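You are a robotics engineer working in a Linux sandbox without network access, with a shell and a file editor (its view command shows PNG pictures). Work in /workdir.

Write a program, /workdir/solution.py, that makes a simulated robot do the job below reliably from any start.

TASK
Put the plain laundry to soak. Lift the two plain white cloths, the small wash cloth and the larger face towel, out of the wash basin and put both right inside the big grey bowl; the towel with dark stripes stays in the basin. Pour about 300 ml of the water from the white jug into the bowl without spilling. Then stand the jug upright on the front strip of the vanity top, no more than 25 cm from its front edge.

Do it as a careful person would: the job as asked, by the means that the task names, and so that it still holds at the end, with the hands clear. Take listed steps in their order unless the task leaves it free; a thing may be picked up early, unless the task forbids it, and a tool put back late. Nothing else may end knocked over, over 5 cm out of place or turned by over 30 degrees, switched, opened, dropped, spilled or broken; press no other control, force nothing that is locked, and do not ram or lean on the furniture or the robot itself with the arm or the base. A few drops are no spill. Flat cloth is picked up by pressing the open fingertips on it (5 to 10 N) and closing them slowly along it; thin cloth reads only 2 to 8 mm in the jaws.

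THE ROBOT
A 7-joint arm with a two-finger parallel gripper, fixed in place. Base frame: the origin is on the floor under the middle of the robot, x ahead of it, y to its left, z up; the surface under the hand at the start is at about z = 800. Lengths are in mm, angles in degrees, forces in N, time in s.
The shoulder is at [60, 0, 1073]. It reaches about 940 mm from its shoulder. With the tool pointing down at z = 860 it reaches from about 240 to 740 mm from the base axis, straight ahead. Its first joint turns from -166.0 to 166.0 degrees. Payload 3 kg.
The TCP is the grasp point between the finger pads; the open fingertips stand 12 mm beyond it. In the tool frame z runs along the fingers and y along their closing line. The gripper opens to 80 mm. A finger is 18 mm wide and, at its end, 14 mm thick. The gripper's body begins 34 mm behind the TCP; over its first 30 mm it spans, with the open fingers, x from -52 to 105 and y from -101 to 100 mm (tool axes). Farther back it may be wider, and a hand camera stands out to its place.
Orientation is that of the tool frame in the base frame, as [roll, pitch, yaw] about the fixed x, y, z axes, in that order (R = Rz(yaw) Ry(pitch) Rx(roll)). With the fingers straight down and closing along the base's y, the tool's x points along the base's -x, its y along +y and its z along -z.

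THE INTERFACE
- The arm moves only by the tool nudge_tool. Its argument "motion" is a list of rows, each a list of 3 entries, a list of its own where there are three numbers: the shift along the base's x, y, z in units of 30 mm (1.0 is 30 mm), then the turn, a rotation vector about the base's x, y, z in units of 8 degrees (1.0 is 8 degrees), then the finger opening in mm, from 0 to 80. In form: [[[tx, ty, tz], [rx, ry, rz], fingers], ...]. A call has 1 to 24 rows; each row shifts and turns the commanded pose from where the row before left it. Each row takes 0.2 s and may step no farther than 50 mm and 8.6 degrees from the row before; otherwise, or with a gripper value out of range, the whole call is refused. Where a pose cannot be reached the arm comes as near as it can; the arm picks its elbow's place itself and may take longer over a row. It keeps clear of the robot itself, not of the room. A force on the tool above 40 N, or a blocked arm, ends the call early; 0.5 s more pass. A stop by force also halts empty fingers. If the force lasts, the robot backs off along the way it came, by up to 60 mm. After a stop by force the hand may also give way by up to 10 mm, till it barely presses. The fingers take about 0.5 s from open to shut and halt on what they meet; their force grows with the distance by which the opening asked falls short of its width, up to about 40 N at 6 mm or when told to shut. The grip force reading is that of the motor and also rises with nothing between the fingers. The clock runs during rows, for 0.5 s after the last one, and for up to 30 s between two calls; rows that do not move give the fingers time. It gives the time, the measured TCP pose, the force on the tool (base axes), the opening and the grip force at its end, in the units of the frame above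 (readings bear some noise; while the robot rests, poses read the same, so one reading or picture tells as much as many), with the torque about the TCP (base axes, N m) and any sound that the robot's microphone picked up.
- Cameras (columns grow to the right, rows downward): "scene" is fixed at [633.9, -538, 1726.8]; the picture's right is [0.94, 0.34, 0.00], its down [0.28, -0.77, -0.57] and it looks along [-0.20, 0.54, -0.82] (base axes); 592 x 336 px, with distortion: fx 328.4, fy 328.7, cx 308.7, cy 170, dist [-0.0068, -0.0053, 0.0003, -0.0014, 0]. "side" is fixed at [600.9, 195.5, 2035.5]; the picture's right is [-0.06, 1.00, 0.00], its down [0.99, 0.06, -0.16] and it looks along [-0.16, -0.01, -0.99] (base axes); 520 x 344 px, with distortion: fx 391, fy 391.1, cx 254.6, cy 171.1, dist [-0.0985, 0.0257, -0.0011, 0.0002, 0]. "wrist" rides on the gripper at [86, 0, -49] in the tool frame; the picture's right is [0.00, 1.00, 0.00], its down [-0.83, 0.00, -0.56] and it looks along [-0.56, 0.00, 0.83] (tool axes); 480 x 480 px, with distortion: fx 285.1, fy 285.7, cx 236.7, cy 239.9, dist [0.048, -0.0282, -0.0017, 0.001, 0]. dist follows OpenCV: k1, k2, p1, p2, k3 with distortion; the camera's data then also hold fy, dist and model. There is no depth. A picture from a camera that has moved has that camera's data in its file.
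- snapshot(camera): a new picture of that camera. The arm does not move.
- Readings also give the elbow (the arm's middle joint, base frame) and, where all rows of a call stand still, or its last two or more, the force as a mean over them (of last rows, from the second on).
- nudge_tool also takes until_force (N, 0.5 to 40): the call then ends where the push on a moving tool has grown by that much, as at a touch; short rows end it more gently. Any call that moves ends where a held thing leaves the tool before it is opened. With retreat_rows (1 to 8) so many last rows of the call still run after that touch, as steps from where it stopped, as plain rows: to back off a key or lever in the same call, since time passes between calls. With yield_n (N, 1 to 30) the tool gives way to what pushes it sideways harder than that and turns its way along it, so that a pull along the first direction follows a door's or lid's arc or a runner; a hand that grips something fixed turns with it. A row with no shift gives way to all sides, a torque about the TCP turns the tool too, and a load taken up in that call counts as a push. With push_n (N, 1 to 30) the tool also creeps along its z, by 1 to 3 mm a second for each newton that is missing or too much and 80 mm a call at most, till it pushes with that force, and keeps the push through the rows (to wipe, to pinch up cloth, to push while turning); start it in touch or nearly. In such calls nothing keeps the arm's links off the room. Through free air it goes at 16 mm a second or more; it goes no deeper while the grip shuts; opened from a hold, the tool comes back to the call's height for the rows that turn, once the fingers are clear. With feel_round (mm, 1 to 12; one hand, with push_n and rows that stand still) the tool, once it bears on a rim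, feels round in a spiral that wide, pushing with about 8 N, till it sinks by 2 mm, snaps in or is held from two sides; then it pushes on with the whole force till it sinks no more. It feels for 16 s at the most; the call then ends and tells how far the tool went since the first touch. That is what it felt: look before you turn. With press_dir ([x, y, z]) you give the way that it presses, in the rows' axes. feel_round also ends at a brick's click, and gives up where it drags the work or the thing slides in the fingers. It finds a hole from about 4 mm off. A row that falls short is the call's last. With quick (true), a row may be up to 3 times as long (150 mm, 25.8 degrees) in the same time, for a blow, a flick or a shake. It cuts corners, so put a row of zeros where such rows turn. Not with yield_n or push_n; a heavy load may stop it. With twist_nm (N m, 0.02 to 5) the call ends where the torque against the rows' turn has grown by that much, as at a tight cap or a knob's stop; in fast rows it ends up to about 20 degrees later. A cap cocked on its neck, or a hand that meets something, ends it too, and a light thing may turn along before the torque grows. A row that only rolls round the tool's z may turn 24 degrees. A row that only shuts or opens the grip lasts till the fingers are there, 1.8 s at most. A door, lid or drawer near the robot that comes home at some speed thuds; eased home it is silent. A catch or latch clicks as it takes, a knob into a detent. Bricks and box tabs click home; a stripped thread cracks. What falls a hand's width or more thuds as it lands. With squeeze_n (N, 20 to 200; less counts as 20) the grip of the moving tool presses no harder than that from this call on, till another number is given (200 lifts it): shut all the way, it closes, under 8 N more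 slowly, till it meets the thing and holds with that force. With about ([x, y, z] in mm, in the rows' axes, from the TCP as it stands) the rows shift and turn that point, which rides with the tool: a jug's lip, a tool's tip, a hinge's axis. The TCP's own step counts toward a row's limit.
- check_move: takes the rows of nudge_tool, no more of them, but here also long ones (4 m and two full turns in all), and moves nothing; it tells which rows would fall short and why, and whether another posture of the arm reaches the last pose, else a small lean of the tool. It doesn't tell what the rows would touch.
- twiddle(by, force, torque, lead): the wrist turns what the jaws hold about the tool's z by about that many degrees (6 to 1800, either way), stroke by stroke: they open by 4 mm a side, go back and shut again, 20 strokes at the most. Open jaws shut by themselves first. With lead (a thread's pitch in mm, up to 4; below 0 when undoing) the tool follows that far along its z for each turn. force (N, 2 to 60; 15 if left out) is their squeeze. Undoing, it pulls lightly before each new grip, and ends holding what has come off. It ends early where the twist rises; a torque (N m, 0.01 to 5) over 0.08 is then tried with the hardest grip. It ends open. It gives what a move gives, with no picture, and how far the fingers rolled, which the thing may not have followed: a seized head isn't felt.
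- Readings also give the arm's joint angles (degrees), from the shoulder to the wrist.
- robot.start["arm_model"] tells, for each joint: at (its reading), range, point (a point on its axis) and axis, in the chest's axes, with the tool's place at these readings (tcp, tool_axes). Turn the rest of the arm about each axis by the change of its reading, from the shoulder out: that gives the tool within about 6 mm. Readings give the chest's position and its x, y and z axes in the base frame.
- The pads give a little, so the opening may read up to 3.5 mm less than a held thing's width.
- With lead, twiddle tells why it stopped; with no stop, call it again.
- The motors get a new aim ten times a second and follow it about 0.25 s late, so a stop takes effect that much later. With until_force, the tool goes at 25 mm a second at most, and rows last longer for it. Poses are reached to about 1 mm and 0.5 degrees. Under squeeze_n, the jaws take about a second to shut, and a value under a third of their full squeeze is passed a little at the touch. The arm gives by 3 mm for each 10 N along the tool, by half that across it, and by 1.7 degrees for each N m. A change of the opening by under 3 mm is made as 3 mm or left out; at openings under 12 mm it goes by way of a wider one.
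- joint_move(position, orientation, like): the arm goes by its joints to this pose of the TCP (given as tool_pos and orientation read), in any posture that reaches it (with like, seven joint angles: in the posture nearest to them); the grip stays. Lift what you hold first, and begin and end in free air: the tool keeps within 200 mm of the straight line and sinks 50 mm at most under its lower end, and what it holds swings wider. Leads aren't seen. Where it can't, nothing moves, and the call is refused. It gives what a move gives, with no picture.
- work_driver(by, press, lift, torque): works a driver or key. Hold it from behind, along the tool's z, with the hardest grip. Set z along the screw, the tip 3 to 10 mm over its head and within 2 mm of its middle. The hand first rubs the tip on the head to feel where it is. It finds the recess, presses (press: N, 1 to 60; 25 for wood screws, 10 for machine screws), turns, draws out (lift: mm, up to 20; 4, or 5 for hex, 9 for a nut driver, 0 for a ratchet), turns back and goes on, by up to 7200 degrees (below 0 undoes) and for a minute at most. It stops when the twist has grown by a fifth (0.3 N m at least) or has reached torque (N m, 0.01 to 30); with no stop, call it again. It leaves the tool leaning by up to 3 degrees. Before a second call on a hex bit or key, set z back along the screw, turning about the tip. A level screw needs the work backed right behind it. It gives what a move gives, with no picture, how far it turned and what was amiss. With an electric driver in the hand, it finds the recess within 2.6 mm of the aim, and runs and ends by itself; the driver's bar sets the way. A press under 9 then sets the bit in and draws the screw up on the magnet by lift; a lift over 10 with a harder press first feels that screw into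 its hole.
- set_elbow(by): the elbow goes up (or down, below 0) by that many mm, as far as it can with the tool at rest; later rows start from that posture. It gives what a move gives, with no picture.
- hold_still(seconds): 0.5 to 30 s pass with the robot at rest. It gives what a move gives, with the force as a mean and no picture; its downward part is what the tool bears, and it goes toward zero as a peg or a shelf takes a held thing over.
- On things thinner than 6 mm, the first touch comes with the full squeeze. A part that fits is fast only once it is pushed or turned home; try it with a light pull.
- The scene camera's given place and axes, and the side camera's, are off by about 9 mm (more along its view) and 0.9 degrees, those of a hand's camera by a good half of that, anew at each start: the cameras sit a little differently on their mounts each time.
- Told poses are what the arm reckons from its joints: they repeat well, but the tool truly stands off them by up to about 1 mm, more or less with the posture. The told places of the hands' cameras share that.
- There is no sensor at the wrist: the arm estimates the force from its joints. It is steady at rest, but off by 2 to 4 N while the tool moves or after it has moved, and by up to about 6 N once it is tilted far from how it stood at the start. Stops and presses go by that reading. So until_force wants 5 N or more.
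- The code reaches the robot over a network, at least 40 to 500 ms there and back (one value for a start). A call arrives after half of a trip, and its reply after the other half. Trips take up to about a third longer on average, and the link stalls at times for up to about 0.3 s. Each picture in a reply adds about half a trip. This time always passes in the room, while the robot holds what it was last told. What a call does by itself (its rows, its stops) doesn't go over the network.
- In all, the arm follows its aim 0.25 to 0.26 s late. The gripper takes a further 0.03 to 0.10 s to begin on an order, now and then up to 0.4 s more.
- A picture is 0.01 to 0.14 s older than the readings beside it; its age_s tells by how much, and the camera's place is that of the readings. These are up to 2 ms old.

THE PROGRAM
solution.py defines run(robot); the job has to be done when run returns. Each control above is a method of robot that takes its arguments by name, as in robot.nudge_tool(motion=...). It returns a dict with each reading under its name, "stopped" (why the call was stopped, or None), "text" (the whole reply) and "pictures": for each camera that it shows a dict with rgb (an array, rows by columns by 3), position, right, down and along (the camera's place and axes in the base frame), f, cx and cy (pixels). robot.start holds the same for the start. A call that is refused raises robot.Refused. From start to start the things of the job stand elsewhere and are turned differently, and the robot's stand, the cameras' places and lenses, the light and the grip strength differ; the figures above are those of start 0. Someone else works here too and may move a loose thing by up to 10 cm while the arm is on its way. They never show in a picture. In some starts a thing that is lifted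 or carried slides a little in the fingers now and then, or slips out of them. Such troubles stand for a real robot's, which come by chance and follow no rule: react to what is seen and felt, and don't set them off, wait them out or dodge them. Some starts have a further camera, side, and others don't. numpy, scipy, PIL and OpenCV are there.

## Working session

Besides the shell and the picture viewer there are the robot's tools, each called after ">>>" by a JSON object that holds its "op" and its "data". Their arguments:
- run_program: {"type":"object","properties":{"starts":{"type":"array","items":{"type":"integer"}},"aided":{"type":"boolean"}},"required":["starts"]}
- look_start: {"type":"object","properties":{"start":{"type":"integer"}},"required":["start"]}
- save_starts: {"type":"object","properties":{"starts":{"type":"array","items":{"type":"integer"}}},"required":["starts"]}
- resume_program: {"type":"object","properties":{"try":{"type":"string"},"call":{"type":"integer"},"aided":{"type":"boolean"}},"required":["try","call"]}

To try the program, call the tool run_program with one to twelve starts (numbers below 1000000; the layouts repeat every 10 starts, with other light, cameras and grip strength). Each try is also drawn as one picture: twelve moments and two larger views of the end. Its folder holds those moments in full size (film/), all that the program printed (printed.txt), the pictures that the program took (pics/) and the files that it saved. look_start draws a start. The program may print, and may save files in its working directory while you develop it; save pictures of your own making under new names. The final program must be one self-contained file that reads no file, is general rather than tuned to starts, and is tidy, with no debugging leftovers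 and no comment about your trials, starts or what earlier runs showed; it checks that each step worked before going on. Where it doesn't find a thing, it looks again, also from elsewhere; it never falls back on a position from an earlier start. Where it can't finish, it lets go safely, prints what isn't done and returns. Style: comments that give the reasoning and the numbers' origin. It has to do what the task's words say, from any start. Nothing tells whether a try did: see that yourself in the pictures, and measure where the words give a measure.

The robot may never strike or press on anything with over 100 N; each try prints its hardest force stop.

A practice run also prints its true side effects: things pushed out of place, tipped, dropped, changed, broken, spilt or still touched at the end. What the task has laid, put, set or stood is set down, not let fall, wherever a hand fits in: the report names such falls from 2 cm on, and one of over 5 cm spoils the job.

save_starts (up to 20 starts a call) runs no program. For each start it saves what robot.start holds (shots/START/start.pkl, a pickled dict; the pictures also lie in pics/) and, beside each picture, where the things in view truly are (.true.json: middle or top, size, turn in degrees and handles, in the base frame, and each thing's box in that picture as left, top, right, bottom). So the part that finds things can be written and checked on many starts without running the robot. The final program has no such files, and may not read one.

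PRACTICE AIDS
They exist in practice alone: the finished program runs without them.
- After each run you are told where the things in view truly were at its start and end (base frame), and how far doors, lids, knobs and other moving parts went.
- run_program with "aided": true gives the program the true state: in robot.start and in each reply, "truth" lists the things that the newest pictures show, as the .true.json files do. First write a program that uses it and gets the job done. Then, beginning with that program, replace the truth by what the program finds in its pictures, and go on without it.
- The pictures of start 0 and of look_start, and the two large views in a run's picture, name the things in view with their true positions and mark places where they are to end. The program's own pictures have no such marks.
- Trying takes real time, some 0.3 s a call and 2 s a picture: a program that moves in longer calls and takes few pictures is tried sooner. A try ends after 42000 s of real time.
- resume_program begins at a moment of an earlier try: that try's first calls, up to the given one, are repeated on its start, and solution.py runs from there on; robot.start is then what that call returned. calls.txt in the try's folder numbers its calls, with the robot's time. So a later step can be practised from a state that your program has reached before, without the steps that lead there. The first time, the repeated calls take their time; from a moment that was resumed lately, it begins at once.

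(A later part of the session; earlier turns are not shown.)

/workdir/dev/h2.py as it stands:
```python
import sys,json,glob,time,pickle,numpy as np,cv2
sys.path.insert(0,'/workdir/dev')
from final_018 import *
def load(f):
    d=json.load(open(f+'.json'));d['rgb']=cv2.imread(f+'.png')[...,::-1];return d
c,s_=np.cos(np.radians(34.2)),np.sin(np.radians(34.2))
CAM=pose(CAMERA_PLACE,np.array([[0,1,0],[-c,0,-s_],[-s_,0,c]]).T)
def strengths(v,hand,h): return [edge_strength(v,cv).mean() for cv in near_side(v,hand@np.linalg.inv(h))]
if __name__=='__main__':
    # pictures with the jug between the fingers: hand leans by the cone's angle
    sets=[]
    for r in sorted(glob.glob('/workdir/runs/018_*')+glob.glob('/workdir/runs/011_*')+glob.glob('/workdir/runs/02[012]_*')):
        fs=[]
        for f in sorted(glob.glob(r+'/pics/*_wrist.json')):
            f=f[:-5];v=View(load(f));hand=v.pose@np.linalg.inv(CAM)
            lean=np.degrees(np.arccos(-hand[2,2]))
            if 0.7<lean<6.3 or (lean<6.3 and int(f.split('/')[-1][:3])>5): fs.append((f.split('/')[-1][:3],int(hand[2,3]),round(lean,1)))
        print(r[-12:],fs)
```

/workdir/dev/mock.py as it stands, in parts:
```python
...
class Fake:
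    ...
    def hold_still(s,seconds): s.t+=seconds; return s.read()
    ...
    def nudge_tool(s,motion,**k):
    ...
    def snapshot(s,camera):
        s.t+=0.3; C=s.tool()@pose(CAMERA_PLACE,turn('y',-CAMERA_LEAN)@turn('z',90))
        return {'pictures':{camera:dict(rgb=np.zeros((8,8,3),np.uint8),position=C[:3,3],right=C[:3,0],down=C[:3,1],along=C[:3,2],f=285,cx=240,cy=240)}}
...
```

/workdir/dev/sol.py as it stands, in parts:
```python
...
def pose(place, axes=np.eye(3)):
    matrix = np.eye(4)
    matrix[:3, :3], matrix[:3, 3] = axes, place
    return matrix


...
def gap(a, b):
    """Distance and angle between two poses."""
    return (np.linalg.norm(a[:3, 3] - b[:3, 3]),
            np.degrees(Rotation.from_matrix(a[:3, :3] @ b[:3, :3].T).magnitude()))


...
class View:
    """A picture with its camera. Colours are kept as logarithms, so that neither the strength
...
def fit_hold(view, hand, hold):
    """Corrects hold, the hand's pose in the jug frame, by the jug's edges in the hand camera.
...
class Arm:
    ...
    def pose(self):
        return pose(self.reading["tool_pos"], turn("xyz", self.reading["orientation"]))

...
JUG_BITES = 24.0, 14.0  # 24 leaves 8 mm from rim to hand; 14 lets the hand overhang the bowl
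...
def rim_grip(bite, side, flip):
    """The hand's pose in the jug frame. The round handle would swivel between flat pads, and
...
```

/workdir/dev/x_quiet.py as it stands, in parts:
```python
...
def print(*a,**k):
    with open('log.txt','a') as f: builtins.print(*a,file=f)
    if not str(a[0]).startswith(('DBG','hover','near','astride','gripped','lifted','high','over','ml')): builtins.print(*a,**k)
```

```bash
cd /workdir && cat > dev/h3.py <<'E'
from h2 import *
SEQ={'011_start20':[107,110,114,123,126],'011_start21':[84,88,91,101,103],'011_start23':[110,113,116,125,128],'011_start25':[112,115,118,127,129],
'018_start100':[95,98,102,111,113],'018_start101':[94,97,100,109,111],'018_start102':[120,124,126,134,136],'018_start103':[117,120,123,131,134],
'018_start104':[120,123,125,133,135],'018_start105':[125,129,132,140,143],'018_start106':[90,93,97,106,108],'018_start107':[117,120,124,132,135],
'018_start108':[109,113,117,126,128],'018_start109':[92,95,98,107,109]}
SEQS=[[f'/workdir/runs/{k}/pics/{n:03d}_wrist' for n in v] for k,v in SEQ.items()]
R='/workdir/runs/'
SEQS+=[[R+x+'_wrist' for x in ('018_start103/pics/098','018_start103/pics/101','020_start103/pics/105','020_start103/pics/108','021_start103/pics/105')],
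       [R+x+'_wrist' for x in ('018_start105/pics/089','018_start105/pics/092','022_start105/pics/098')]]
def vh(f):
    v=View(load(f));return v,v.pose@np.linalg.inv(CAM)
def first(seq):
    v,hand=vh(seq[0]);best=(-1,)
    for b,s,fl in product(JUG_BITES,(1,-1),(1,-1)):
        g=rim_grip(b,s,fl);h,_=fit_hold(v,hand,g);sc=np.mean(strengths(v,hand,h))-0.004*gap(h,g)[0]
        if sc>best[0]: best=(sc,h,g,(b,s,fl))
    return best
def work(seq):
    out=[];sc,h0,g,name=first(seq);out.append(f'{seq[0][14:]} {name} {sc:.2f} {np.round(gap(h0,g),1)}')
    for f in seq[1:]:
        v,hand=vh(f);line='   '+f[14:]
        for sl in (0,12,24,34):
            t=time.process_time();h,share=fit_hold(v,hand,h0@pose([0,0,-sl]));t=time.process_time()-t
            line+=f' | {h[2,3]-h0[2,3]:5.1f} {gap(h,h0)[1]:4.1f} sh{share:.2f} e{np.mean(strengths(v,hand,h)):.2f}'
        out.append(line+f' {t:.2f}s')
    return '\n'.join(out),(h0,g)
if __name__=='__main__':
    from multiprocessing import Pool
    res=Pool(4).map(work,SEQS)
    for r,_ in res: print(r)
    pickle.dump([x for _,x in res],open('/workdir/dev/h0.pkl','wb'))
E
cd dev && time python h3.py
```

```text
011_start20/pics/107_wrist (24.0, 1, 1) 0.78 [3.6 0.7]
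   011_start20/pics/110_wrist |   0.7  1.2 sh0.82 e0.80 |  13.1  1.0 sh0.75 e0.55 |  15.7  4.9 sh0.75 e0.62 |  27.0  4.8 sh0.63 e0.40 0.20s
   011_start20/pics/114_wrist |   0.2  1.2 sh0.82 e0.78 |  10.9  4.0 sh0.69 e0.57 |  20.7  3.2 sh0.69 e0.55 |  35.4  1.4 sh0.78 e0.59 0.17s
   011_start20/pics/123_wrist |   0.2  1.2 sh0.81 e0.76 |  10.2  3.8 sh0.67 e0.56 |  19.7  1.9 sh0.71 e0.54 |  35.3  2.2 sh0.70 e0.59 0.18s
   011_start20/pics/126_wrist |   0.3  1.1 sh0.85 e0.76 |  13.6  3.1 sh0.68 e0.53 |  16.3  4.7 sh0.75 e0.62 |  27.6  2.8 sh0.76 e0.43 0.18s
011_start21/pics/084_wrist (24.0, 1, 1) 0.86 [4.  0.2]
   011_start21/pics/088_wrist |  -0.0  0.7 sh0.87 e0.83 |  13.5  3.6 sh0.75 e0.62 |  16.5  5.9 sh0.71 e0.59 |  40.0  4.3 sh0.68 e0.48 0.19s
   011_start21/pics/091_wrist |  -0.1  0.7 sh0.76 e0.75 |  13.2  1.2 sh0.77 e0.67 |  23.6  2.6 sh0.67 e0.45 |  30.5  5.4 sh0.64 e0.49 0.20s
   011_start21/pics/101_wrist |  -0.3  1.1 sh0.80 e0.77 |  13.3  0.8 sh0.78 e0.64 |  27.0  2.6 sh0.61 e0.48 |  32.8  3.7 sh0.60 e0.43 0.20s
   011_start21/pics/103_wrist |  -0.0  0.8 sh0.81 e0.80 |  13.6  4.0 sh0.67 e0.63 |  23.1  3.1 sh0.62 e0.49 |  34.4  2.9 sh0.61 e0.55 0.16s
011_start23/pics/110_wrist (14.0, -1, -1) 0.84 [8.3 0.6]
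   011_start23/pics/113_wrist |   0.4  1.3 sh0.87 e0.85 |  14.1  2.9 sh0.81 e0.65 |  14.6  3.7 sh0.78 e0.63 |  34.7  3.4 sh0.64 e0.49 0.17s
   011_start23/pics/116_wrist |   8.4  6.2 sh0.82 e0.79 |   8.8  6.3 sh0.81 e0.80 |  23.6  8.8 sh0.75 e0.62 |  30.1  6.3 sh0.77 e0.52 0.19s
   011_start23/pics/125_wrist |   6.2  4.8 sh0.75 e0.71 |  10.8  1.9 sh0.61 e0.55 |  22.9  7.4 sh0.80 e0.66 |  37.1  6.3 sh0.60 e0.52 0.19s
   011_start23/pics/128_wrist |   4.3  6.4 sh0.77 e0.68 |  11.2  1.7 sh0.74 e0.56 |  29.5  8.5 sh0.76 e0.60 |  43.7  5.9 sh0.57 e0.46 0.18s
011_start25/pics/112_wrist (24.0, 1, 1) 0.84 [3.5 0.4]
   011_start25/pics/115_wrist |   0.2  2.0 sh0.84 e0.84 |  12.7  1.9 sh0.77 e0.62 |  13.3  4.6 sh0.75 e0.66 |  34.0  4.1 sh0.70 e0.52 0.17s
   011_start25/pics/118_wrist |   3.1  4.1 sh0.82 e0.79 |  15.6  3.8 sh0.80 e0.62 |  22.2  3.0 sh0.68 e0.52 |  30.6  2.1 sh0.61 e0.48 0.20s
   011_start25/pics/127_wrist |   3.3  4.3 sh0.78 e0.79 |  15.3  3.6 sh0.76 e0.60 |  25.1  1.8 sh0.66 e0.51 |  32.6  2.8 sh0.73 e0.56 0.17s
   011_start25/pics/129_wrist |   2.8  4.5 sh0.81 e0.81 |  14.3  5.8 sh0.67 e0.61 |  24.7  0.8 sh0.64 e0.47 |  32.2  2.2 sh0.59 e0.42 0.17s
018_start100/pics/095_wrist (24.0, 1, 1) 0.77 [3.  0.9]
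   018_start100/pics/098_wrist |   0.5  1.2 sh0.84 e0.74 |  11.2  2.4 sh0.69 e0.48 |  14.3  4.9 sh0.66 e0.59 |  32.8  4.7 sh0.54 e0.34 0.19s
   018_start100/pics/102_wrist |   5.3  6.4 sh0.64 e0.53 |   9.2  2.4 sh0.77 e0.71 |  21.3  1.6 sh0.64 e0.46 |  36.2  6.1 sh0.74 e0.52 0.19s
   018_start100/pics/111_wrist |   2.2  5.1 sh0.58 e0.49 |   9.1  2.7 sh0.81 e0.76 |  23.6  2.1 sh0.79 e0.57 |  29.1  2.2 sh0.68 e0.50 0.15s
   018_start100/pics/113_wrist |   3.8  3.3 sh0.63 e0.50 |   9.7  2.4 sh0.87 e0.77 |  22.9  1.5 sh0.77 e0.50 |  26.7  6.5 sh0.68 e0.60 0.18s
018_start101/pics/094_wrist (24.0, 1, 1) 0.82 [3.8 0.5]
   018_start101/pics/097_wrist |   0.3  0.7 sh0.82 e0.79 |  12.9  2.6 sh0.68 e0.59 |  16.0  6.1 sh0.70 e0.58 |  38.0  4.1 sh0.64 e0.45 0.17s
   018_start101/pics/100_wrist |   0.3  1.0 sh0.76 e0.74 |  12.4  1.5 sh0.74 e0.63 |  24.8  2.0 sh0.70 e0.51 |  34.1  1.8 sh0.68 e0.52 0.20s
   018_start101/pics/109_wrist |   0.2  0.9 sh0.77 e0.74 |  12.3  1.5 sh0.75 e0.65 |  20.6  2.8 sh0.59 e0.45 |  32.4  3.2 sh0.53 e0.43 0.18s
   018_start101/pics/111_wrist |   0.3  0.7 sh0.79 e0.78 |  13.2  3.8 sh0.67 e0.63 |  21.4  4.3 sh0.57 e0.48 |  29.8  3.4 sh0.59 e0.53 0.15s
018_start102/pics/120_wrist (24.0, 1, -1) 0.66 [7.  0.9]
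   018_start102/pics/124_wrist |  -0.4  1.7 sh0.72 e0.63 |   7.4  4.1 sh0.71 e0.59 |  19.2  3.0 sh0.68 e0.52 |  37.6  1.8 sh0.54 e0.49 0.20s
   018_start102/pics/126_wrist |  -0.8  1.5 sh0.65 e0.58 |   8.7  4.0 sh0.71 e0.55 |  19.1  3.5 sh0.68 e0.54 |  30.9  3.2 sh0.65 e0.55 0.16s
   018_start102/pics/134_wrist |  -1.0  1.5 sh0.63 e0.57 |   6.9  3.5 sh0.67 e0.56 |  22.0  1.2 sh0.68 e0.56 |  31.0  2.4 sh0.66 e0.57 0.16s
   018_start102/pics/136_wrist |  -0.3  1.2 sh0.69 e0.57 |  11.2  2.2 sh0.70 e0.54 |  19.8  3.2 sh0.78 e0.56 |  31.8  3.6 sh0.76 e0.55 0.17s
018_start103/pics/117_wrist (24.0, -1, -1) 0.63 [1.2 3.3]
   018_start103/pics/120_wrist |   0.8  1.3 sh0.74 e0.71 |   7.2  3.8 sh0.64 e0.55 |  16.2  5.2 sh0.65 e0.56 |  32.2  3.8 sh0.63 e0.41 0.18s
   018_start103/pics/123_wrist |  -2.0  3.1 sh0.73 e0.71 |  11.9  6.5 sh0.61 e0.58 |  20.1  8.4 sh0.57 e0.47 |  26.1  4.6 sh0.68 e0.46 0.17s
   018_start103/pics/131_wrist |  -1.9  2.9 sh0.71 e0.69 |  10.3  5.2 sh0.71 e0.59 |  22.0  3.8 sh0.65 e0.45 |  26.3  3.7 sh0.69 e0.48 0.18s
   018_start103/pics/134_wrist |  -3.0  2.7 sh0.84 e0.80 |  10.8  5.3 sh0.70 e0.66 |  21.3  2.3 sh0.60 e0.49 |  31.8  2.8 sh0.67 e0.54 0.18s
018_start104/pics/120_wrist (14.0, 1, -1) 0.83 [4.3 0.3]
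   018_start104/pics/123_wrist |   0.0  0.9 sh0.89 e0.81 |  11.5  2.0 sh0.75 e0.61 |  22.9  3.4 sh0.68 e0.56 |  34.5  3.6 sh0.64 e0.50 0.20s
   018_start104/pics/125_wrist |  -1.0  1.1 sh0.86 e0.83 |  11.4  1.6 sh0.72 e0.68 |  21.5  3.1 sh0.70 e0.62 |  32.4  2.8 sh0.63 e0.58 0.16s
   018_start104/pics/133_wrist |  -0.9  1.0 sh0.84 e0.83 |  11.0  1.3 sh0.75 e0.69 |  19.6  2.6 sh0.76 e0.65 |  32.1  2.9 sh0.66 e0.61 0.20s
   018_start104/pics/135_wrist |  -0.3  0.8 sh0.86 e0.85 |  11.2  1.7 sh0.71 e0.59 |  18.2  3.7 sh0.75 e0.60 |  33.0  3.8 sh0.68 e0.53 0.17s
018_start105/pics/125_wrist (14.0, 1, 1) 0.86 [6.7 1.1]
   018_start105/pics/129_wrist |   0.6  1.6 sh0.89 e0.88 |   4.6  5.5 sh0.75 e0.71 |  17.0  5.6 sh0.75 e0.70 |  38.0  3.5 sh0.67 e0.64 0.15s
   018_start105/pics/132_wrist |   3.4  3.3 sh0.84 e0.83 |   4.5  7.9 sh0.68 e0.56 |  27.9  1.8 sh0.68 e0.54 |  36.6  3.0 sh0.64 e0.54 0.17s
   018_start105/pics/140_wrist |   3.5  3.5 sh0.86 e0.83 |   3.0  8.6 sh0.79 e0.63 |  26.5  1.7 sh0.72 e0.59 |  39.0  3.0 sh0.72 e0.58 0.17s
   018_start105/pics/143_wrist |   3.4  3.7 sh0.86 e0.87 |   4.2  8.2 sh0.73 e0.60 |  16.8  2.9 sh0.88 e0.70 |  34.2  2.9 sh0.68 e0.52 0.17s
018_start106/pics/090_wrist (24.0, 1, -1) 0.76 [4.8 1.3]
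   018_start106/pics/093_wrist |  -0.1  1.5 sh0.81 e0.77 |  11.5  0.9 sh0.72 e0.60 |  20.3  2.4 sh0.73 e0.61 |  32.1  3.9 sh0.61 e0.55 0.17s
   018_start106/pics/097_wrist |  -0.8  1.6 sh0.77 e0.76 |  10.9  1.1 sh0.72 e0.65 |  19.8  2.6 sh0.78 e0.68 |  32.0  2.0 sh0.78 e0.63 0.15s
   018_start106/pics/106_wrist |  -0.6  1.4 sh0.78 e0.73 |  10.7  0.4 sh0.71 e0.65 |  19.6  2.5 sh0.67 e0.62 |  31.0  3.4 sh0.67 e0.56 0.17s
   018_start106/pics/108_wrist |  -2.1  1.3 sh0.69 e0.68 |  11.5  3.4 sh0.71 e0.67 |  23.6  2.3 sh0.69 e0.64 |  32.3  3.9 sh0.67 e0.63 0.17s
018_start107/pics/117_wrist (24.0, -1, -1) 0.81 [6.3 0.3]
   018_start107/pics/120_wrist |   0.6  1.4 sh0.86 e0.81 |  13.2  1.8 sh0.75 e0.58 |  13.8  6.6 sh0.77 e0.63 |  31.2  3.9 sh0.60 e0.42 0.18s
   018_start107/pics/124_wrist |   0.5  1.7 sh0.84 e0.80 |  10.8  3.7 sh0.75 e0.65 |  21.8  1.5 sh0.61 e0.51 |  24.9  4.6 sh0.63 e0.48 0.19s
   018_start107/pics/132_wrist |   0.4  1.8 sh0.84 e0.81 |  12.2  3.0 sh0.75 e0.61 |  24.9  1.4 sh0.64 e0.49 |  28.3  4.4 sh0.61 e0.47 0.20s
   018_start107/pics/135_wrist |   5.5  9.7 sh0.89 e0.80 |  12.5  2.1 sh0.63 e0.47 |  28.1  6.3 sh0.62 e0.44 |  32.6  7.9 sh0.68 e0.33 0.21s
018_start108/pics/109_wrist (24.0, 1, 1) 0.79 [7.9 1.1]
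   018_start108/pics/113_wrist |  -0.3  1.1 sh0.82 e0.81 |  13.1  2.9 sh0.69 e0.64 |  15.6  3.6 sh0.71 e0.64 |  37.0  3.5 sh0.70 e0.55 0.17s
   018_start108/pics/117_wrist |   0.0  1.4 sh0.76 e0.76 |  12.5  2.8 sh0.66 e0.54 |  19.5  3.7 sh0.66 e0.50 |  34.8  3.6 sh0.67 e0.54 0.18s
   018_start108/pics/126_wrist |  -0.1  1.4 sh0.75 e0.75 |  12.7  2.1 sh0.68 e0.60 |  19.9  4.1 sh0.68 e0.47 |  34.3  3.8 sh0.69 e0.55 0.16s
   018_start108/pics/128_wrist |   0.1  1.2 sh0.82 e0.78 |  12.9  3.6 sh0.72 e0.63 |  15.6  4.4 sh0.74 e0.61 |  33.6  3.3 sh0.64 e0.44 0.18s
018_start109/pics/092_wrist (24.0, -1, -1) 0.82 [5.3 0.3]
   018_start109/pics/095_wrist |  -0.2  0.7 sh0.88 e0.83 |  12.3  2.4 sh0.69 e0.56 |  12.9  6.5 sh0.69 e0.60 |  35.0  4.4 sh0.61 e0.45 0.16s
   018_start109/pics/098_wrist |  -0.2  0.8 sh0.79 e0.73 |  13.5  4.2 sh0.65 e0.59 |  20.3  4.5 sh0.56 e0.42 |  30.7  3.4 sh0.61 e0.44 0.20s
   018_start109/pics/107_wrist |  -0.1  0.8 sh0.79 e0.73 |  13.5  3.9 sh0.64 e0.60 |  15.2  7.6 sh0.68 e0.56 |  31.3  3.5 sh0.64 e0.45 0.17s
   018_start109/pics/109_wrist |  -0.2  0.8 sh0.83 e0.79 |  12.3  3.1 sh0.68 e0.59 |  23.5  2.3 sh0.63 e0.48 |  24.8  5.8 sh0.66 e0.47 0.24s
018_start103/pics/098_wrist (24.0, -1, -1) 0.74 [4.8 1.5]
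   018_start103/pics/101_wrist |  -1.0  1.5 sh0.82 e0.79 |  11.0  3.5 sh0.72 e0.58 |  11.6  6.3 sh0.66 e0.59 |  30.5  3.3 sh0.75 e0.50 0.15s
   020_start103/pics/105_wrist |   3.9  4.6 sh0.58 e0.51 |  14.5  4.8 sh0.63 e0.60 |  21.7  3.2 sh0.89 e0.88 |  23.3  6.8 sh0.68 e0.51 0.21s
   020_start103/pics/108_wrist |   4.5  4.3 sh0.54 e0.50 |  13.4  4.5 sh0.63 e0.55 |  21.5  3.3 sh0.89 e0.87 |  23.2  7.0 sh0.67 e0.52 0.22s
   021_start103/pics/105_wrist |   2.9  3.0 sh0.57 e0.53 |  13.3  3.2 sh0.68 e0.62 |  20.1  1.8 sh0.86 e0.86 |  33.2  2.9 sh0.78 e0.72 0.16s
018_start105/pics/089_wrist (14.0, 1, 1) 0.85 [6.  1.7]
   018_start105/pics/092_wrist |   0.3  0.9 sh0.89 e0.88 |  15.4  2.7 sh0.79 e0.71 |  28.9  3.8 sh0.76 e0.61 |  42.5  3.3 sh0.79 e0.67 0.15s
   022_start105/pics/098_wrist |   4.0  8.5 sh0.65 e0.49 |  15.7  6.5 sh0.64 e0.55 |  28.0  6.7 sh0.91 e0.90 |  28.2  6.7 sh0.90 e0.90 0.15s
real	0m34.250s
user	1m7.457s
sys	0m0.176s
```

```bash
cd /workdir && cat > dev/probe_t.py <<'E'
def run(robot):
    keys = ('time', 'tool_pos', 'wrist_force', 'ft_torque', 'width', 'grasp_force', 'stopped')
    r = robot.nudge_tool(motion=[[[0, 0, 0], [0, 0, 0], 0.0]], squeeze_n=SQ)
    print('GRIP', {k: r[k] for k in keys})
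    r = robot.nudge_tool(motion=[[[0, 0, STEP / 30], [0, 0, 0], 0.0]] * ROWS)
    print('LIFT', {k: r[k] for k in keys}, r['text'].splitlines()[-1])
    robot.snapshot(camera='wrist')
E
(echo "SQ,STEP,ROWS=30,22.6,7"; cat dev/probe_t.py) > solution.py
```

```text
(no output)
```

>>> {"op": "resume_program", "data": {"try": "018_start103", "call": 79}}

```text
start 103: the program ran to its end; ended at 171 s after 3 calls; force stops 0; side effects: none; picture: runs/023_start103/film.png
truly, at the start (base frame, mm): small wash cloth middle [781.0, 86.0, 718.0], its own corners [[754.0, -20.0, 761.0], [825.0, 35.0, 725.0], [767.0, 195.0, 697.0], [802.0, 200.0, 696.0]], 26% lying open; soaking bowl middle [468.0, -234.0, 877.0], turned -88.0 degrees; white face towel middle [769.0, 134.0, 725.0], its own corners [[874.0, 188.0, 759.0], [776.0, 203.0, 709.0], [633.0, 109.0, 722.0], [646.0, 171.0, 714.0]], 21% lying open; white jug middle [361.0, 166.0, 875.0], turned 91.0 degrees; front strip of the vanity top top [409.0, 14.0, 802.0], turned -88.0 degrees
truly, at the end (base frame, mm): small wash cloth middle [467.0, -249.0, 830.0], its own corners [[442.0, -295.0, 809.0], [476.0, -255.0, 837.0], [443.0, -222.0, 827.0], [453.0, -218.0, 808.0]], 15% lying open; soaking bowl middle [468.0, -234.0, 877.0], turned -88.0 degrees; white face towel middle [468.0, -224.0, 844.0], its own corners [[472.0, -213.0, 816.0], [459.0, -166.0, 809.0], [371.0, -262.0, 809.0], [416.0, -267.0, 810.0]], 15% lying open; white jug middle [404.0, 256.0, 875.0], turned 71.0 degrees; front strip of the vanity top top [409.0, 14.0, 802.0], turned -88.0 degrees
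GRIP {'time': 168.6, 'tool_pos': [380.5, 195.6, 942.6], 'wrist_force': [1.1, 1.1, -4.8], 'ft_torque': [0.07, 0.04, -0.1], 'width': 4.6, 'grasp_force': 27.5, 'stopped': None}
LIFT {'time': 170.4, 'tool_pos': [380.0, 196.1, 1035.6], 'wrist_force': [-0.2, 0.6, 1.4], 'ft_torque': [-0.09, 0.02, -0.09], 'width': 0.0, 'grasp_force': 8.6, 'stopped': 'stopped in row 5: the held thing left the tool; the commanded pose is now the measured one'} stopped in row 5: the held thing left the tool; the commanded pose is now the measured one
```

```bash
cd /workdir; (echo "SQ,STEP,ROWS=30,7,14"; cat dev/probe_t.py) > solution.py
```

```text
(no output)
```

>>> {"op": "resume_program", "data": {"try": "018_start103", "call": 79}}

```text
start 103: the program ran to its end; ended at 172 s after 3 calls; force stops 0; side effects: none; picture: runs/024_start103/film.png
truly, at the start (base frame, mm): small wash cloth middle [781.0, 86.0, 718.0], its own corners [[754.0, -20.0, 761.0], [825.0, 35.0, 725.0], [767.0, 195.0, 697.0], [802.0, 200.0, 696.0]], 26% lying open; soaking bowl middle [468.0, -234.0, 877.0], turned -88.0 degrees; white face towel middle [769.0, 134.0, 725.0], its own corners [[874.0, 188.0, 759.0], [776.0, 203.0, 709.0], [633.0, 109.0, 722.0], [646.0, 171.0, 714.0]], 21% lying open; white jug middle [361.0, 166.0, 875.0], turned 91.0 degrees; front strip of the vanity top top [409.0, 14.0, 802.0], turned -88.0 degrees
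truly, at the end (base frame, mm): small wash cloth middle [467.0, -249.0, 830.0], its own corners [[442.0, -295.0, 809.0], [476.0, -255.0, 837.0], [443.0, -222.0, 827.0], [453.0, -218.0, 808.0]], 15% lying open; soaking bowl middle [468.0, -234.0, 877.0], turned -88.0 degrees; white face towel middle [468.0, -224.0, 844.0], its own corners [[472.0, -213.0, 816.0], [459.0, -166.0, 809.0], [371.0, -262.0, 809.0], [416.0, -267.0, 810.0]], 15% lying open; white jug middle [365.0, 178.0, 875.0], turned 94.0 degrees; front strip of the vanity top top [409.0, 14.0, 802.0], turned -88.0 degrees; striped hand towel middle [724.0, 257.0, 709.0], its own corners [[843.0, 263.0, 719.0], [828.0, 217.0, 708.0], [811.0, 331.0, 713.0], [727.0, 314.0, 724.0]], 18% lying open
GRIP {'time': 168.6, 'tool_pos': [380.5, 195.6, 942.6], 'wrist_force': [1.1, 1.1, -4.8], 'ft_torque': [0.07, 0.04, -0.1], 'width': 4.6, 'grasp_force': 27.5, 'stopped': None}
LIFT {'time': 170.6, 'tool_pos': [380.1, 195.6, 982.5], 'wrist_force': [-0.1, 0.2, 0.5], 'ft_torque': [-0.05, 0.01, -0.07], 'width': 0.4, 'grasp_force': 0.0, 'stopped': 'stopped in row 6: the held thing left the tool; the commanded pose is now the measured one'} stopped in row 6: the held thing left the tool; the commanded pose is now the measured one
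```

```bash
cd /workdir && cp dev/final_018.py solution.py && md5sum solution.py
```

```text
f651f6eb037949271c5404767845ea4c  solution.py
```

```bash
cd /workdir && cat > dev/probe_t.py <<'E'
def run(robot):
    keys = ('tool_pos', 'width', 'grasp_force', 'stopped')
    robot.nudge_tool(motion=[[[0, 0, 0], [0, 0, 0], 0.0]], squeeze_n=SQ)
    r = robot.nudge_tool(motion=[[[0, 0, STEP / 30], [0, 0, 0], 0.0]] * ROWS)
    print('LIFT', SQ, STEP, {k: r[k] for k in keys})
    robot.hold_still(seconds=0.5)
E
cat > dev/pr.sh <<'E'
cd /workdir; (echo "SQ,STEP,ROWS=$1,$2,$3"; cat dev/probe_t.py) > solution.py
E
bash dev/pr.sh 30 9 9
```

```text
(no output)
```

>>> {"op": "resume_program", "data": {"try": "018_start103", "call": 79}}

```text
start 103: the program ran to its end; ended at 173 s after 3 calls; force stops 0; side effects: none; picture: runs/025_start103/film.png
truly, at the start (base frame, mm): small wash cloth middle [781.0, 86.0, 718.0], its own corners [[754.0, -20.0, 761.0], [825.0, 35.0, 725.0], [767.0, 195.0, 697.0], [802.0, 200.0, 696.0]], 26% lying open; soaking bowl middle [468.0, -234.0, 877.0], turned -88.0 degrees; white face towel middle [769.0, 134.0, 725.0], its own corners [[874.0, 188.0, 759.0], [776.0, 203.0, 709.0], [633.0, 109.0, 722.0], [646.0, 171.0, 714.0]], 21% lying open; white jug middle [361.0, 166.0, 875.0], turned 91.0 degrees; front strip of the vanity top top [409.0, 14.0, 802.0], turned -88.0 degrees
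truly, at the end (base frame, mm): small wash cloth middle [467.0, -249.0, 830.0], its own corners [[442.0, -295.0, 809.0], [476.0, -255.0, 837.0], [443.0, -222.0, 827.0], [453.0, -218.0, 808.0]], 15% lying open; soaking bowl middle [468.0, -234.0, 877.0], turned -88.0 degrees; white face towel middle [468.0, -224.0, 844.0], its own corners [[472.0, -213.0, 816.0], [459.0, -166.0, 809.0], [371.0, -262.0, 809.0], [416.0, -267.0, 810.0]], 15% lying open; white jug middle [370.0, 189.0, 875.0], turned 90.0 degrees; front strip of the vanity top top [409.0, 14.0, 802.0], turned -88.0 degrees
LIFT 30 9 {'tool_pos': [380.2, 195.7, 999.9], 'width': 0.0, 'grasp_force': 34.9, 'stopped': 'stopped in row 7: the held thing left the tool; the commanded pose is now the measured one'}
```

>>> {"op": "resume_program", "data": {"try": "018_start105", "call": 78}}

```text
start 105: the program ran to its end; ended at 114 s after 3 calls; force stops 0; side effects: jug is still touched; picture: runs/026_start105/film.png
truly, at the start (base frame, mm): small wash cloth middle [755.0, 221.0, 707.0], its own corners [[737.0, 113.0, 750.0], [802.0, 174.0, 714.0], [731.0, 328.0, 686.0], [765.0, 336.0, 685.0]], 26% lying open; soaking bowl middle [470.0, -126.0, 866.0], turned -83.0 degrees; white face towel middle [739.0, 268.0, 713.0], its own corners [[838.0, 331.0, 748.0], [740.0, 337.0, 697.0], [605.0, 231.0, 710.0], [613.0, 293.0, 703.0]], 21% lying open; white jug middle [364.0, 167.0, 864.0], turned -27.0 degrees; front strip of the vanity top top [391.0, 116.0, 791.0], turned -83.0 degrees; rubber basin plug middle [623.0, -263.0, 807.0], turned -83.0 degrees; bar of soap middle [628.0, -363.0, 816.0], turned -83.0 degrees
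truly, at the end (base frame, mm): small wash cloth middle [478.0, -142.0, 820.0], its own corners [[442.0, -187.0, 798.0], [494.0, -149.0, 825.0], [444.0, -87.0, 798.0], [481.0, -95.0, 798.0]], 15% lying open; soaking bowl middle [470.0, -126.0, 866.0], turned -83.0 degrees; white face towel middle [478.0, -110.0, 830.0], its own corners [[507.0, -133.0, 802.0], [454.0, -55.0, 800.0], [374.0, -106.0, 798.0], [422.0, -158.0, 801.0]], 16% lying open; white jug middle [371.0, 167.0, 932.0], turned -27.0 degrees; front strip of the vanity top top [391.0, 116.0, 791.0], turned -83.0 degrees
LIFT 30 9 {'tool_pos': [401.7, 172.6, 1015.5], 'width': 4.8, 'grasp_force': 33.3, 'stopped': None}
```

```bash
bash /workdir/dev/pr.sh 30 6 12
```

```text
(no output)
```

>>> {"op": "resume_program", "data": {"try": "018_start103", "call": 79}}

```text
start 103: the program ran to its end; ended at 172 s after 3 calls; force stops 0; side effects: none; picture: runs/027_start103/film.png
truly, at the start (base frame, mm): small wash cloth middle [781.0, 86.0, 718.0], its own corners [[754.0, -20.0, 761.0], [825.0, 35.0, 725.0], [767.0, 195.0, 697.0], [802.0, 200.0, 696.0]], 26% lying open; soaking bowl middle [468.0, -234.0, 877.0], turned -88.0 degrees; white face towel middle [769.0, 134.0, 725.0], its own corners [[874.0, 188.0, 759.0], [776.0, 203.0, 709.0], [633.0, 109.0, 722.0], [646.0, 171.0, 714.0]], 21% lying open; white jug middle [361.0, 166.0, 875.0], turned 91.0 degrees; front strip of the vanity top top [409.0, 14.0, 802.0], turned -88.0 degrees
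truly, at the end (base frame, mm): small wash cloth middle [467.0, -249.0, 830.0], its own corners [[442.0, -295.0, 809.0], [476.0, -255.0, 837.0], [443.0, -222.0, 827.0], [453.0, -218.0, 808.0]], 15% lying open; soaking bowl middle [468.0, -234.0, 877.0], turned -88.0 degrees; white face towel middle [468.0, -224.0, 844.0], its own corners [[472.0, -213.0, 816.0], [459.0, -166.0, 809.0], [371.0, -262.0, 809.0], [416.0, -267.0, 810.0]], 15% lying open; white jug middle [367.0, 181.0, 875.0], turned 91.0 degrees; front strip of the vanity top top [409.0, 14.0, 802.0], turned -88.0 degrees; striped hand towel middle [724.0, 257.0, 709.0], its own corners [[843.0, 263.0, 719.0], [828.0, 217.0, 708.0], [811.0, 331.0, 713.0], [727.0, 314.0, 724.0]], 18% lying open
LIFT 30 6 {'tool_pos': [380.2, 196.3, 978.7], 'width': 0.0, 'grasp_force': 34.9, 'stopped': 'stopped in row 6: the held thing left the tool; the commanded pose is now the measured one'}
```

>>> {"op": "resume_program", "data": {"try": "018_start105", "call": 78}}

```text
start 105: the program ran to its end; ended at 113 s after 3 calls; force stops 0; side effects: none; picture: runs/028_start105/film.png
truly, at the start (base frame, mm): small wash cloth middle [755.0, 221.0, 707.0], its own corners [[737.0, 113.0, 750.0], [802.0, 174.0, 714.0], [731.0, 328.0, 686.0], [765.0, 336.0, 685.0]], 26% lying open; soaking bowl middle [470.0, -126.0, 866.0], turned -83.0 degrees; white face towel middle [739.0, 268.0, 713.0], its own corners [[838.0, 331.0, 748.0], [740.0, 337.0, 697.0], [605.0, 231.0, 710.0], [613.0, 293.0, 703.0]], 21% lying open; white jug middle [364.0, 167.0, 864.0], turned -27.0 degrees; front strip of the vanity top top [391.0, 116.0, 791.0], turned -83.0 degrees; rubber basin plug middle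 [623.0, -263.0, 807.0], turned -83.0 degrees; bar of soap middle [628.0, -363.0, 816.0], turned -83.0 degrees
truly, at the end (base frame, mm): small wash cloth middle [478.0, -142.0, 820.0], its own corners [[442.0, -187.0, 798.0], [494.0, -149.0, 825.0], [444.0, -87.0, 798.0], [481.0, -95.0, 798.0]], 15% lying open; soaking bowl middle [470.0, -126.0, 866.0], turned -83.0 degrees; white face towel middle [478.0, -110.0, 830.0], its own corners [[507.0, -133.0, 802.0], [454.0, -55.0, 800.0], [374.0, -106.0, 798.0], [422.0, -158.0, 801.0]], 16% lying open; white jug middle [384.0, 166.0, 864.0], turned -27.0 degrees; front strip of the vanity top top [391.0, 116.0, 791.0], turned -83.0 degrees; striped hand towel middle [682.0, 387.0, 698.0], its own corners [[801.0, 402.0, 708.0], [789.0, 355.0, 696.0], [763.0, 468.0, 702.0], [680.0, 443.0, 712.0]], 18% lying open
LIFT 30 6 {'tool_pos': [401.8, 173.2, 975.2], 'width': 0.0, 'grasp_force': 25.1, 'stopped': 'stopped in row 7: the held thing left the tool; the commanded pose is now the measured one'}
```

```bash
bash /workdir/dev/pr.sh 200 9 9
```

```text
(no output)
```

>>> {"op": "resume_program", "data": {"try": "018_start103", "call": 79}}

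```text
start 103: the program ran to its end; ended at 173 s after 3 calls; force stops 0; side effects: jug is still touched; picture: runs/029_start103/film.png
truly, at the start (base frame, mm): small wash cloth middle [781.0, 86.0, 718.0], its own corners [[754.0, -20.0, 761.0], [825.0, 35.0, 725.0], [767.0, 195.0, 697.0], [802.0, 200.0, 696.0]], 26% lying open; soaking bowl middle [468.0, -234.0, 877.0], turned -88.0 degrees; white face towel middle [769.0, 134.0, 725.0], its own corners [[874.0, 188.0, 759.0], [776.0, 203.0, 709.0], [633.0, 109.0, 722.0], [646.0, 171.0, 714.0]], 21% lying open; white jug middle [361.0, 166.0, 875.0], turned 91.0 degrees; front strip of the vanity top top [409.0, 14.0, 802.0], turned -88.0 degrees
truly, at the end (base frame, mm): small wash cloth middle [467.0, -249.0, 830.0], its own corners [[442.0, -295.0, 809.0], [476.0, -255.0, 837.0], [443.0, -222.0, 827.0], [453.0, -218.0, 808.0]], 15% lying open; soaking bowl middle [468.0, -234.0, 877.0], turned -88.0 degrees; white face towel middle [468.0, -224.0, 844.0], its own corners [[472.0, -213.0, 816.0], [459.0, -166.0, 809.0], [371.0, -262.0, 809.0], [416.0, -267.0, 810.0]], 15% lying open; white jug middle [363.0, 169.0, 940.0], turned 90.0 degrees; front strip of the vanity top top [409.0, 14.0, 802.0], turned -88.0 degrees
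LIFT 200 9 {'tool_pos': [380.0, 195.8, 1024.1], 'width': 4.6, 'grasp_force': 45.2, 'stopped': None}
```

>>> {"op": "resume_program", "data": {"try": "018_start105", "call": 78}}

```text
start 105: the program ran to its end; ended at 114 s after 3 calls; force stops 0; side effects: jug is still touched; picture: runs/030_start105/film.png
truly, at the start (base frame, mm): small wash cloth middle [755.0, 221.0, 707.0], its own corners [[737.0, 113.0, 750.0], [802.0, 174.0, 714.0], [731.0, 328.0, 686.0], [765.0, 336.0, 685.0]], 26% lying open; soaking bowl middle [470.0, -126.0, 866.0], turned -83.0 degrees; white face towel middle [739.0, 268.0, 713.0], its own corners [[838.0, 331.0, 748.0], [740.0, 337.0, 697.0], [605.0, 231.0, 710.0], [613.0, 293.0, 703.0]], 21% lying open; white jug middle [364.0, 167.0, 864.0], turned -27.0 degrees; front strip of the vanity top top [391.0, 116.0, 791.0], turned -83.0 degrees; rubber basin plug middle [623.0, -263.0, 807.0], turned -83.0 degrees; bar of soap middle [628.0, -363.0, 816.0], turned -83.0 degrees
truly, at the end (base frame, mm): small wash cloth middle [478.0, -142.0, 820.0], its own corners [[442.0, -187.0, 798.0], [494.0, -149.0, 825.0], [444.0, -87.0, 798.0], [481.0, -95.0, 798.0]], 15% lying open; soaking bowl middle [470.0, -126.0, 866.0], turned -83.0 degrees; white face towel middle [478.0, -110.0, 830.0], its own corners [[507.0, -133.0, 802.0], [454.0, -55.0, 800.0], [374.0, -106.0, 798.0], [422.0, -158.0, 801.0]], 16% lying open; white jug middle [371.0, 167.0, 932.0], turned -27.0 degrees; front strip of the vanity top top [391.0, 116.0, 791.0], turned -83.0 degrees
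LIFT 200 9 {'tool_pos': [401.7, 172.6, 1015.5], 'width': 4.8, 'grasp_force': 33.3, 'stopped': None}
```

```bash
cd /workdir && cp dev/final_018.py solution.py && md5sum solution.py
```

```text
f651f6eb037949271c5404767845ea4c  solution.py
```

```bash
cd /workdir && ls src; grep -n "fit_hold\|check_hold\|take_jug\|squeeze" src/*.py dev/mock.py; cat dev/ed.py; grep -rhi "grasp\|grip" runs/0{0,1}*/log.txt runs/00*/printed.txt 2>/dev/null | cut -c1-170 | head -50; sed -n '/^def check_hold/,/^def pour_water/p' src/g_*.py
```

```text
a_head.py
b_vision.py
c_heap.py
d_arm.py
e_survey.py
f_laundry.py
g_water.py
h_run.py
src/b_vision.py:271:def fit_hold(view, hand, hold):
src/g_water.py:52:def check_hold(arm, hold):
src/g_water.py:54:    seen, share = fit_hold(arm.picture(), arm.pose, hold)
src/g_water.py:71:def take_jug(arm, hold):
src/g_water.py:85:        seen, share = fit_hold(arm.picture(), arm.pose, hold)
src/g_water.py:90:                return check_hold(arm, seen)
src/g_water.py:101:    hold = check_hold(arm, hold)
src/g_water.py:115:    set_jug_down(arm, room.jug @ check_hold(arm, hold))
src/g_water.py:125:    hold = check_hold(arm, hold)
src/g_water.py:143:        print("DBG tilt", tilt, np.degrees(np.arccos((arm.pose @ np.linalg.inv(hold))[2, 2])), np.degrees(np.arccos((arm.pose @ np.linalg.inv(check_hold(arm, hold)))[2, 2])), arm.reading["time"])
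src/g_water.py:156:        hold = take_jug(arm, plan_pour(arm, 0)[0])
src/g_water.py:173:        hold, poured = take_jug(arm, grip), False
dev/mock.py:70:    sol.fit_hold=lambda v,hand,hold:(np.linalg.inv(w.jug)@R.tool(),0.8)
def sub(f,a,b,n=1):
    f='/workdir/src/'+f
    s=open(f).read(); assert s.count(a)>=1,(f,a); open(f,'w').write(s.replace(a,b,n))
gripped 56.9 4.8 [-0.4, -1.2, 1.7] [0.09, -0.91, -0.11]
gripped 48.5 4.7 [0.3, -0.8, 0.8] [0.43, 0.0, -0.05]
gripped 45.3 4.8 [1.5, 0.9, 0.4] [-0.22, 0.12, 0.36]
gripped 48.5 4.6 [-0.1, 0.6, 2.2] [-0.05, 0.01, -0.1]
gripped 70.8 4.8 [0.2, 0.8, 1.1] [0.07, 0.16, -0.12]
gripped 53.6 4.7 [1.1, -1.2, 0.1] [-0.04, 0.22, 0.28]
gripped 54.6 4.8 [1.5, -0.1, 3.5] [-0.1, -0.09, -0.03]
gripped 46.3 4.7 [0.4, 0.4, 0.1] [0.1, 0.49, -0.01]
gripped 50.2 4.6 [-0.1, -2.0, 0.6] [0.19, 0.32, 0.3]
gripped 53.8 4.7 [0.9, 2.7, 2.4] [-0.31, -0.2, 0.4]
gripped 63.2 4.6 [-0.2, -0.1, 0.3] [-0.17, -0.09, 0.19]
grasp_force: 0.1
dict_keys(['stopped', 'text', 'time', 'tool_pos', 'orientation', 'wrist_force', 'ft_torque', 'width', 'grasp_force', 'joint angles', 'elbow', "joints allow a turn about t
grasp_force: 0.0
GRASP
grasp_force: 40.0
def check_hold(arm, hold):
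    """The hold as it is now, as the jug may have slid; the old one if the picture is unclear."""
    seen, share = fit_hold(arm.picture(), arm.pose, hold)
    return seen if share > 0.5 else hold


def release_jug(arm):
    arm.grip(JUG_OPENING)
    arm.move([raised(arm.pose, 90)], mm=20)
    arm.opening = 80.0


def set_jug_down(arm, stand):
    """Lowers the hand to the pose stand, till the top bears the jug, and lets go."""
    if arm.holding and arm.move([raised(stand, 15)], mm=20):
        arm.move([raised(stand, -6)], until_force=7)
    release_jug(arm)


def take_jug(arm, hold):
    """Grips the jug and lifts it clear of the top. Gives the hold as the camera then sees it,
    or None, with the jug standing and the hand clear, if it was not there or did not stay in."""
    room = arm.room
    grip = room.jug @ hold
    if not arm.travel(raised(grip, 130)):
        raise GiveUp("there is no free way to the jug")
    foot = spot_jug(arm, arm.picture(), room.jug[:3, 3], 130)
    if foot is None or np.linalg.norm(foot - room.jug[:3, 3]) > 7:
        return None
    arm.opening = JUG_OPENING
    # From 10 mm over the rim on, a touch can only mean that the jug is not where it was seen.
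    if (arm.move([raised(grip, max(JUG_BITES) + FINGERTIP + 10)], mm=25)
            and arm.move([grip], until_force=8)):
        seen, share = fit_hold(arm.picture(), arm.pose, hold)
        if share > 0.4 and gap(seen, hold)[0] < 8:
            arm.grip(0)
            arm.way_back = [raised(grip, by) for by in (200, 25, -5)]
            if arm.holding and arm.move([raised(grip, 20)], mm=7) and arm.width < 8:
                return check_hold(arm, seen)
    set_jug_down(arm, grip)
    return None


def stand_jug(arm, hold, abreast):
    """Stands the jug in the middle of the front strip, as nearly abreast of a place as it can."""
    room = arm.room
    if not arm.holding:
        release_jug(arm)
        return
    hold = check_hold(arm, hold)
    level = (arm.pose @ np.linalg.inv(hold))[2, 3] - room.top
    along = into_frame(room.vanity, abreast)[1]
    jugs, costs = [], []
    for shift, spin in product(range(-120, 241, 40), range(-90, 91, 30)):
        foot = into_base(room.vanity, [STRIP_MIDDLE, along + shift, 0])
        if outside_bowl(room.bowl, foot) > HANDLE_OUT + 40:
            jugs.append(pose(foot, turn("z", spin) @ room.jug[:3, :3]))
            costs.append(abs(shift) / 20 + abs(spin) / 15)
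    best = arm.choose([[raised(jug, by) @ hold for by in (level, 0, 90)] for jug in jugs], costs,
                      "stand the jug on the front strip", with_jug=False)
    if not arm.move([raised(jugs[best], level) @ hold], **CARRY_PACE) and arm.holding:
        raise GiveUp("the jug's way to the front strip was blocked")
    room.jug = jugs[best]
    set_jug_down(arm, room.jug @ check_hold(arm, hold))


def tilt_over_bowl(arm, grip, hold, aim, tilt):
    """Carries the jug over the bowl, pours, and rights it. Gives the hold, and whether it has
    poured: it does not if the jug has slid so far from the intended grip as to need a new one."""
    room = arm.room
    start = pouring(room, aim, 0) @ hold
    if not arm.move([raised(arm.pose, start[2, 3] - arm.pose[2, 3]), start], **CARRY_PACE):
        return hold, False
    hold = check_hold(arm, hold)
    slid, turned = gap(hold, grip)
    if not arm.holding or slid > 15 or turned > 15:
        return hold, False
    follow_bowl(arm)

    def tilt_through(first, last, per_row):
        return arm.move([pouring(room, aim, angle) @ hold for angle in np.linspace(
            first, last, int(abs(last - first) / per_row) + 2)[1:]], **CARRY_PACE)

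    # Briskly till shortly before the water reaches the lip, then at 6 degrees a second, which
    # keeps the stream under 130 ml a second and within the spout. The last degrees are a move of
    # their own: it starts from the measured pose, and so takes out the arm's give.
    first_drop = np.interp(np.interp(-tilt, np.negative(AT_TILT), STAYS) + WANTED, STAYS, AT_TILT)
    poured = (tilt_through(0, first_drop - 9, 4) and tilt_through(first_drop - 9, tilt - 2, 1.2)
              and tilt_through(tilt - 2, tilt, 1.2))
    if poured:
        arm.reading = arm.robot.hold_still(seconds=3.5)     # the stream dies away
        print("DBG tilt", tilt, np.degrees(np.arccos((arm.pose @ np.linalg.inv(hold))[2, 2])), np.degrees(np.arccos((arm.pose @ np.linalg.inv(check_hold(arm, hold)))[2, 2])), arm.reading["time"])
    reached = np.degrees(np.arccos(min((arm.pose @ np.linalg.inv(hold))[2, 2], 1)))
    if arm.holding and not tilt_through(reached, 0, 4.5) and arm.holding:
        raise GiveUp("the jug could not be righted")
    return hold, poured and arm.holding


def move_jug_aside(arm, spot):
    """Clears the forearm's way to a spot in the basin: 180 mm along the front strip, on the side
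    away from the bowl, is wider than half the forearm and the jug with its handle."""
    room = arm.room
    side = np.sign((spot - room.bowl[:3, 3]) @ room.vanity[:3, 1])
    for _ in range(3):
        hold = take_jug(arm, plan_pour(arm, 0)[0])
        if hold is not None:
            stand_jug(arm, hold, spot + 180 * side * room.vanity[:3, 1])
        measure_jug(arm, room.jug[:3, 3])
        if hold is not None:
            return


def pour_water(arm):
```

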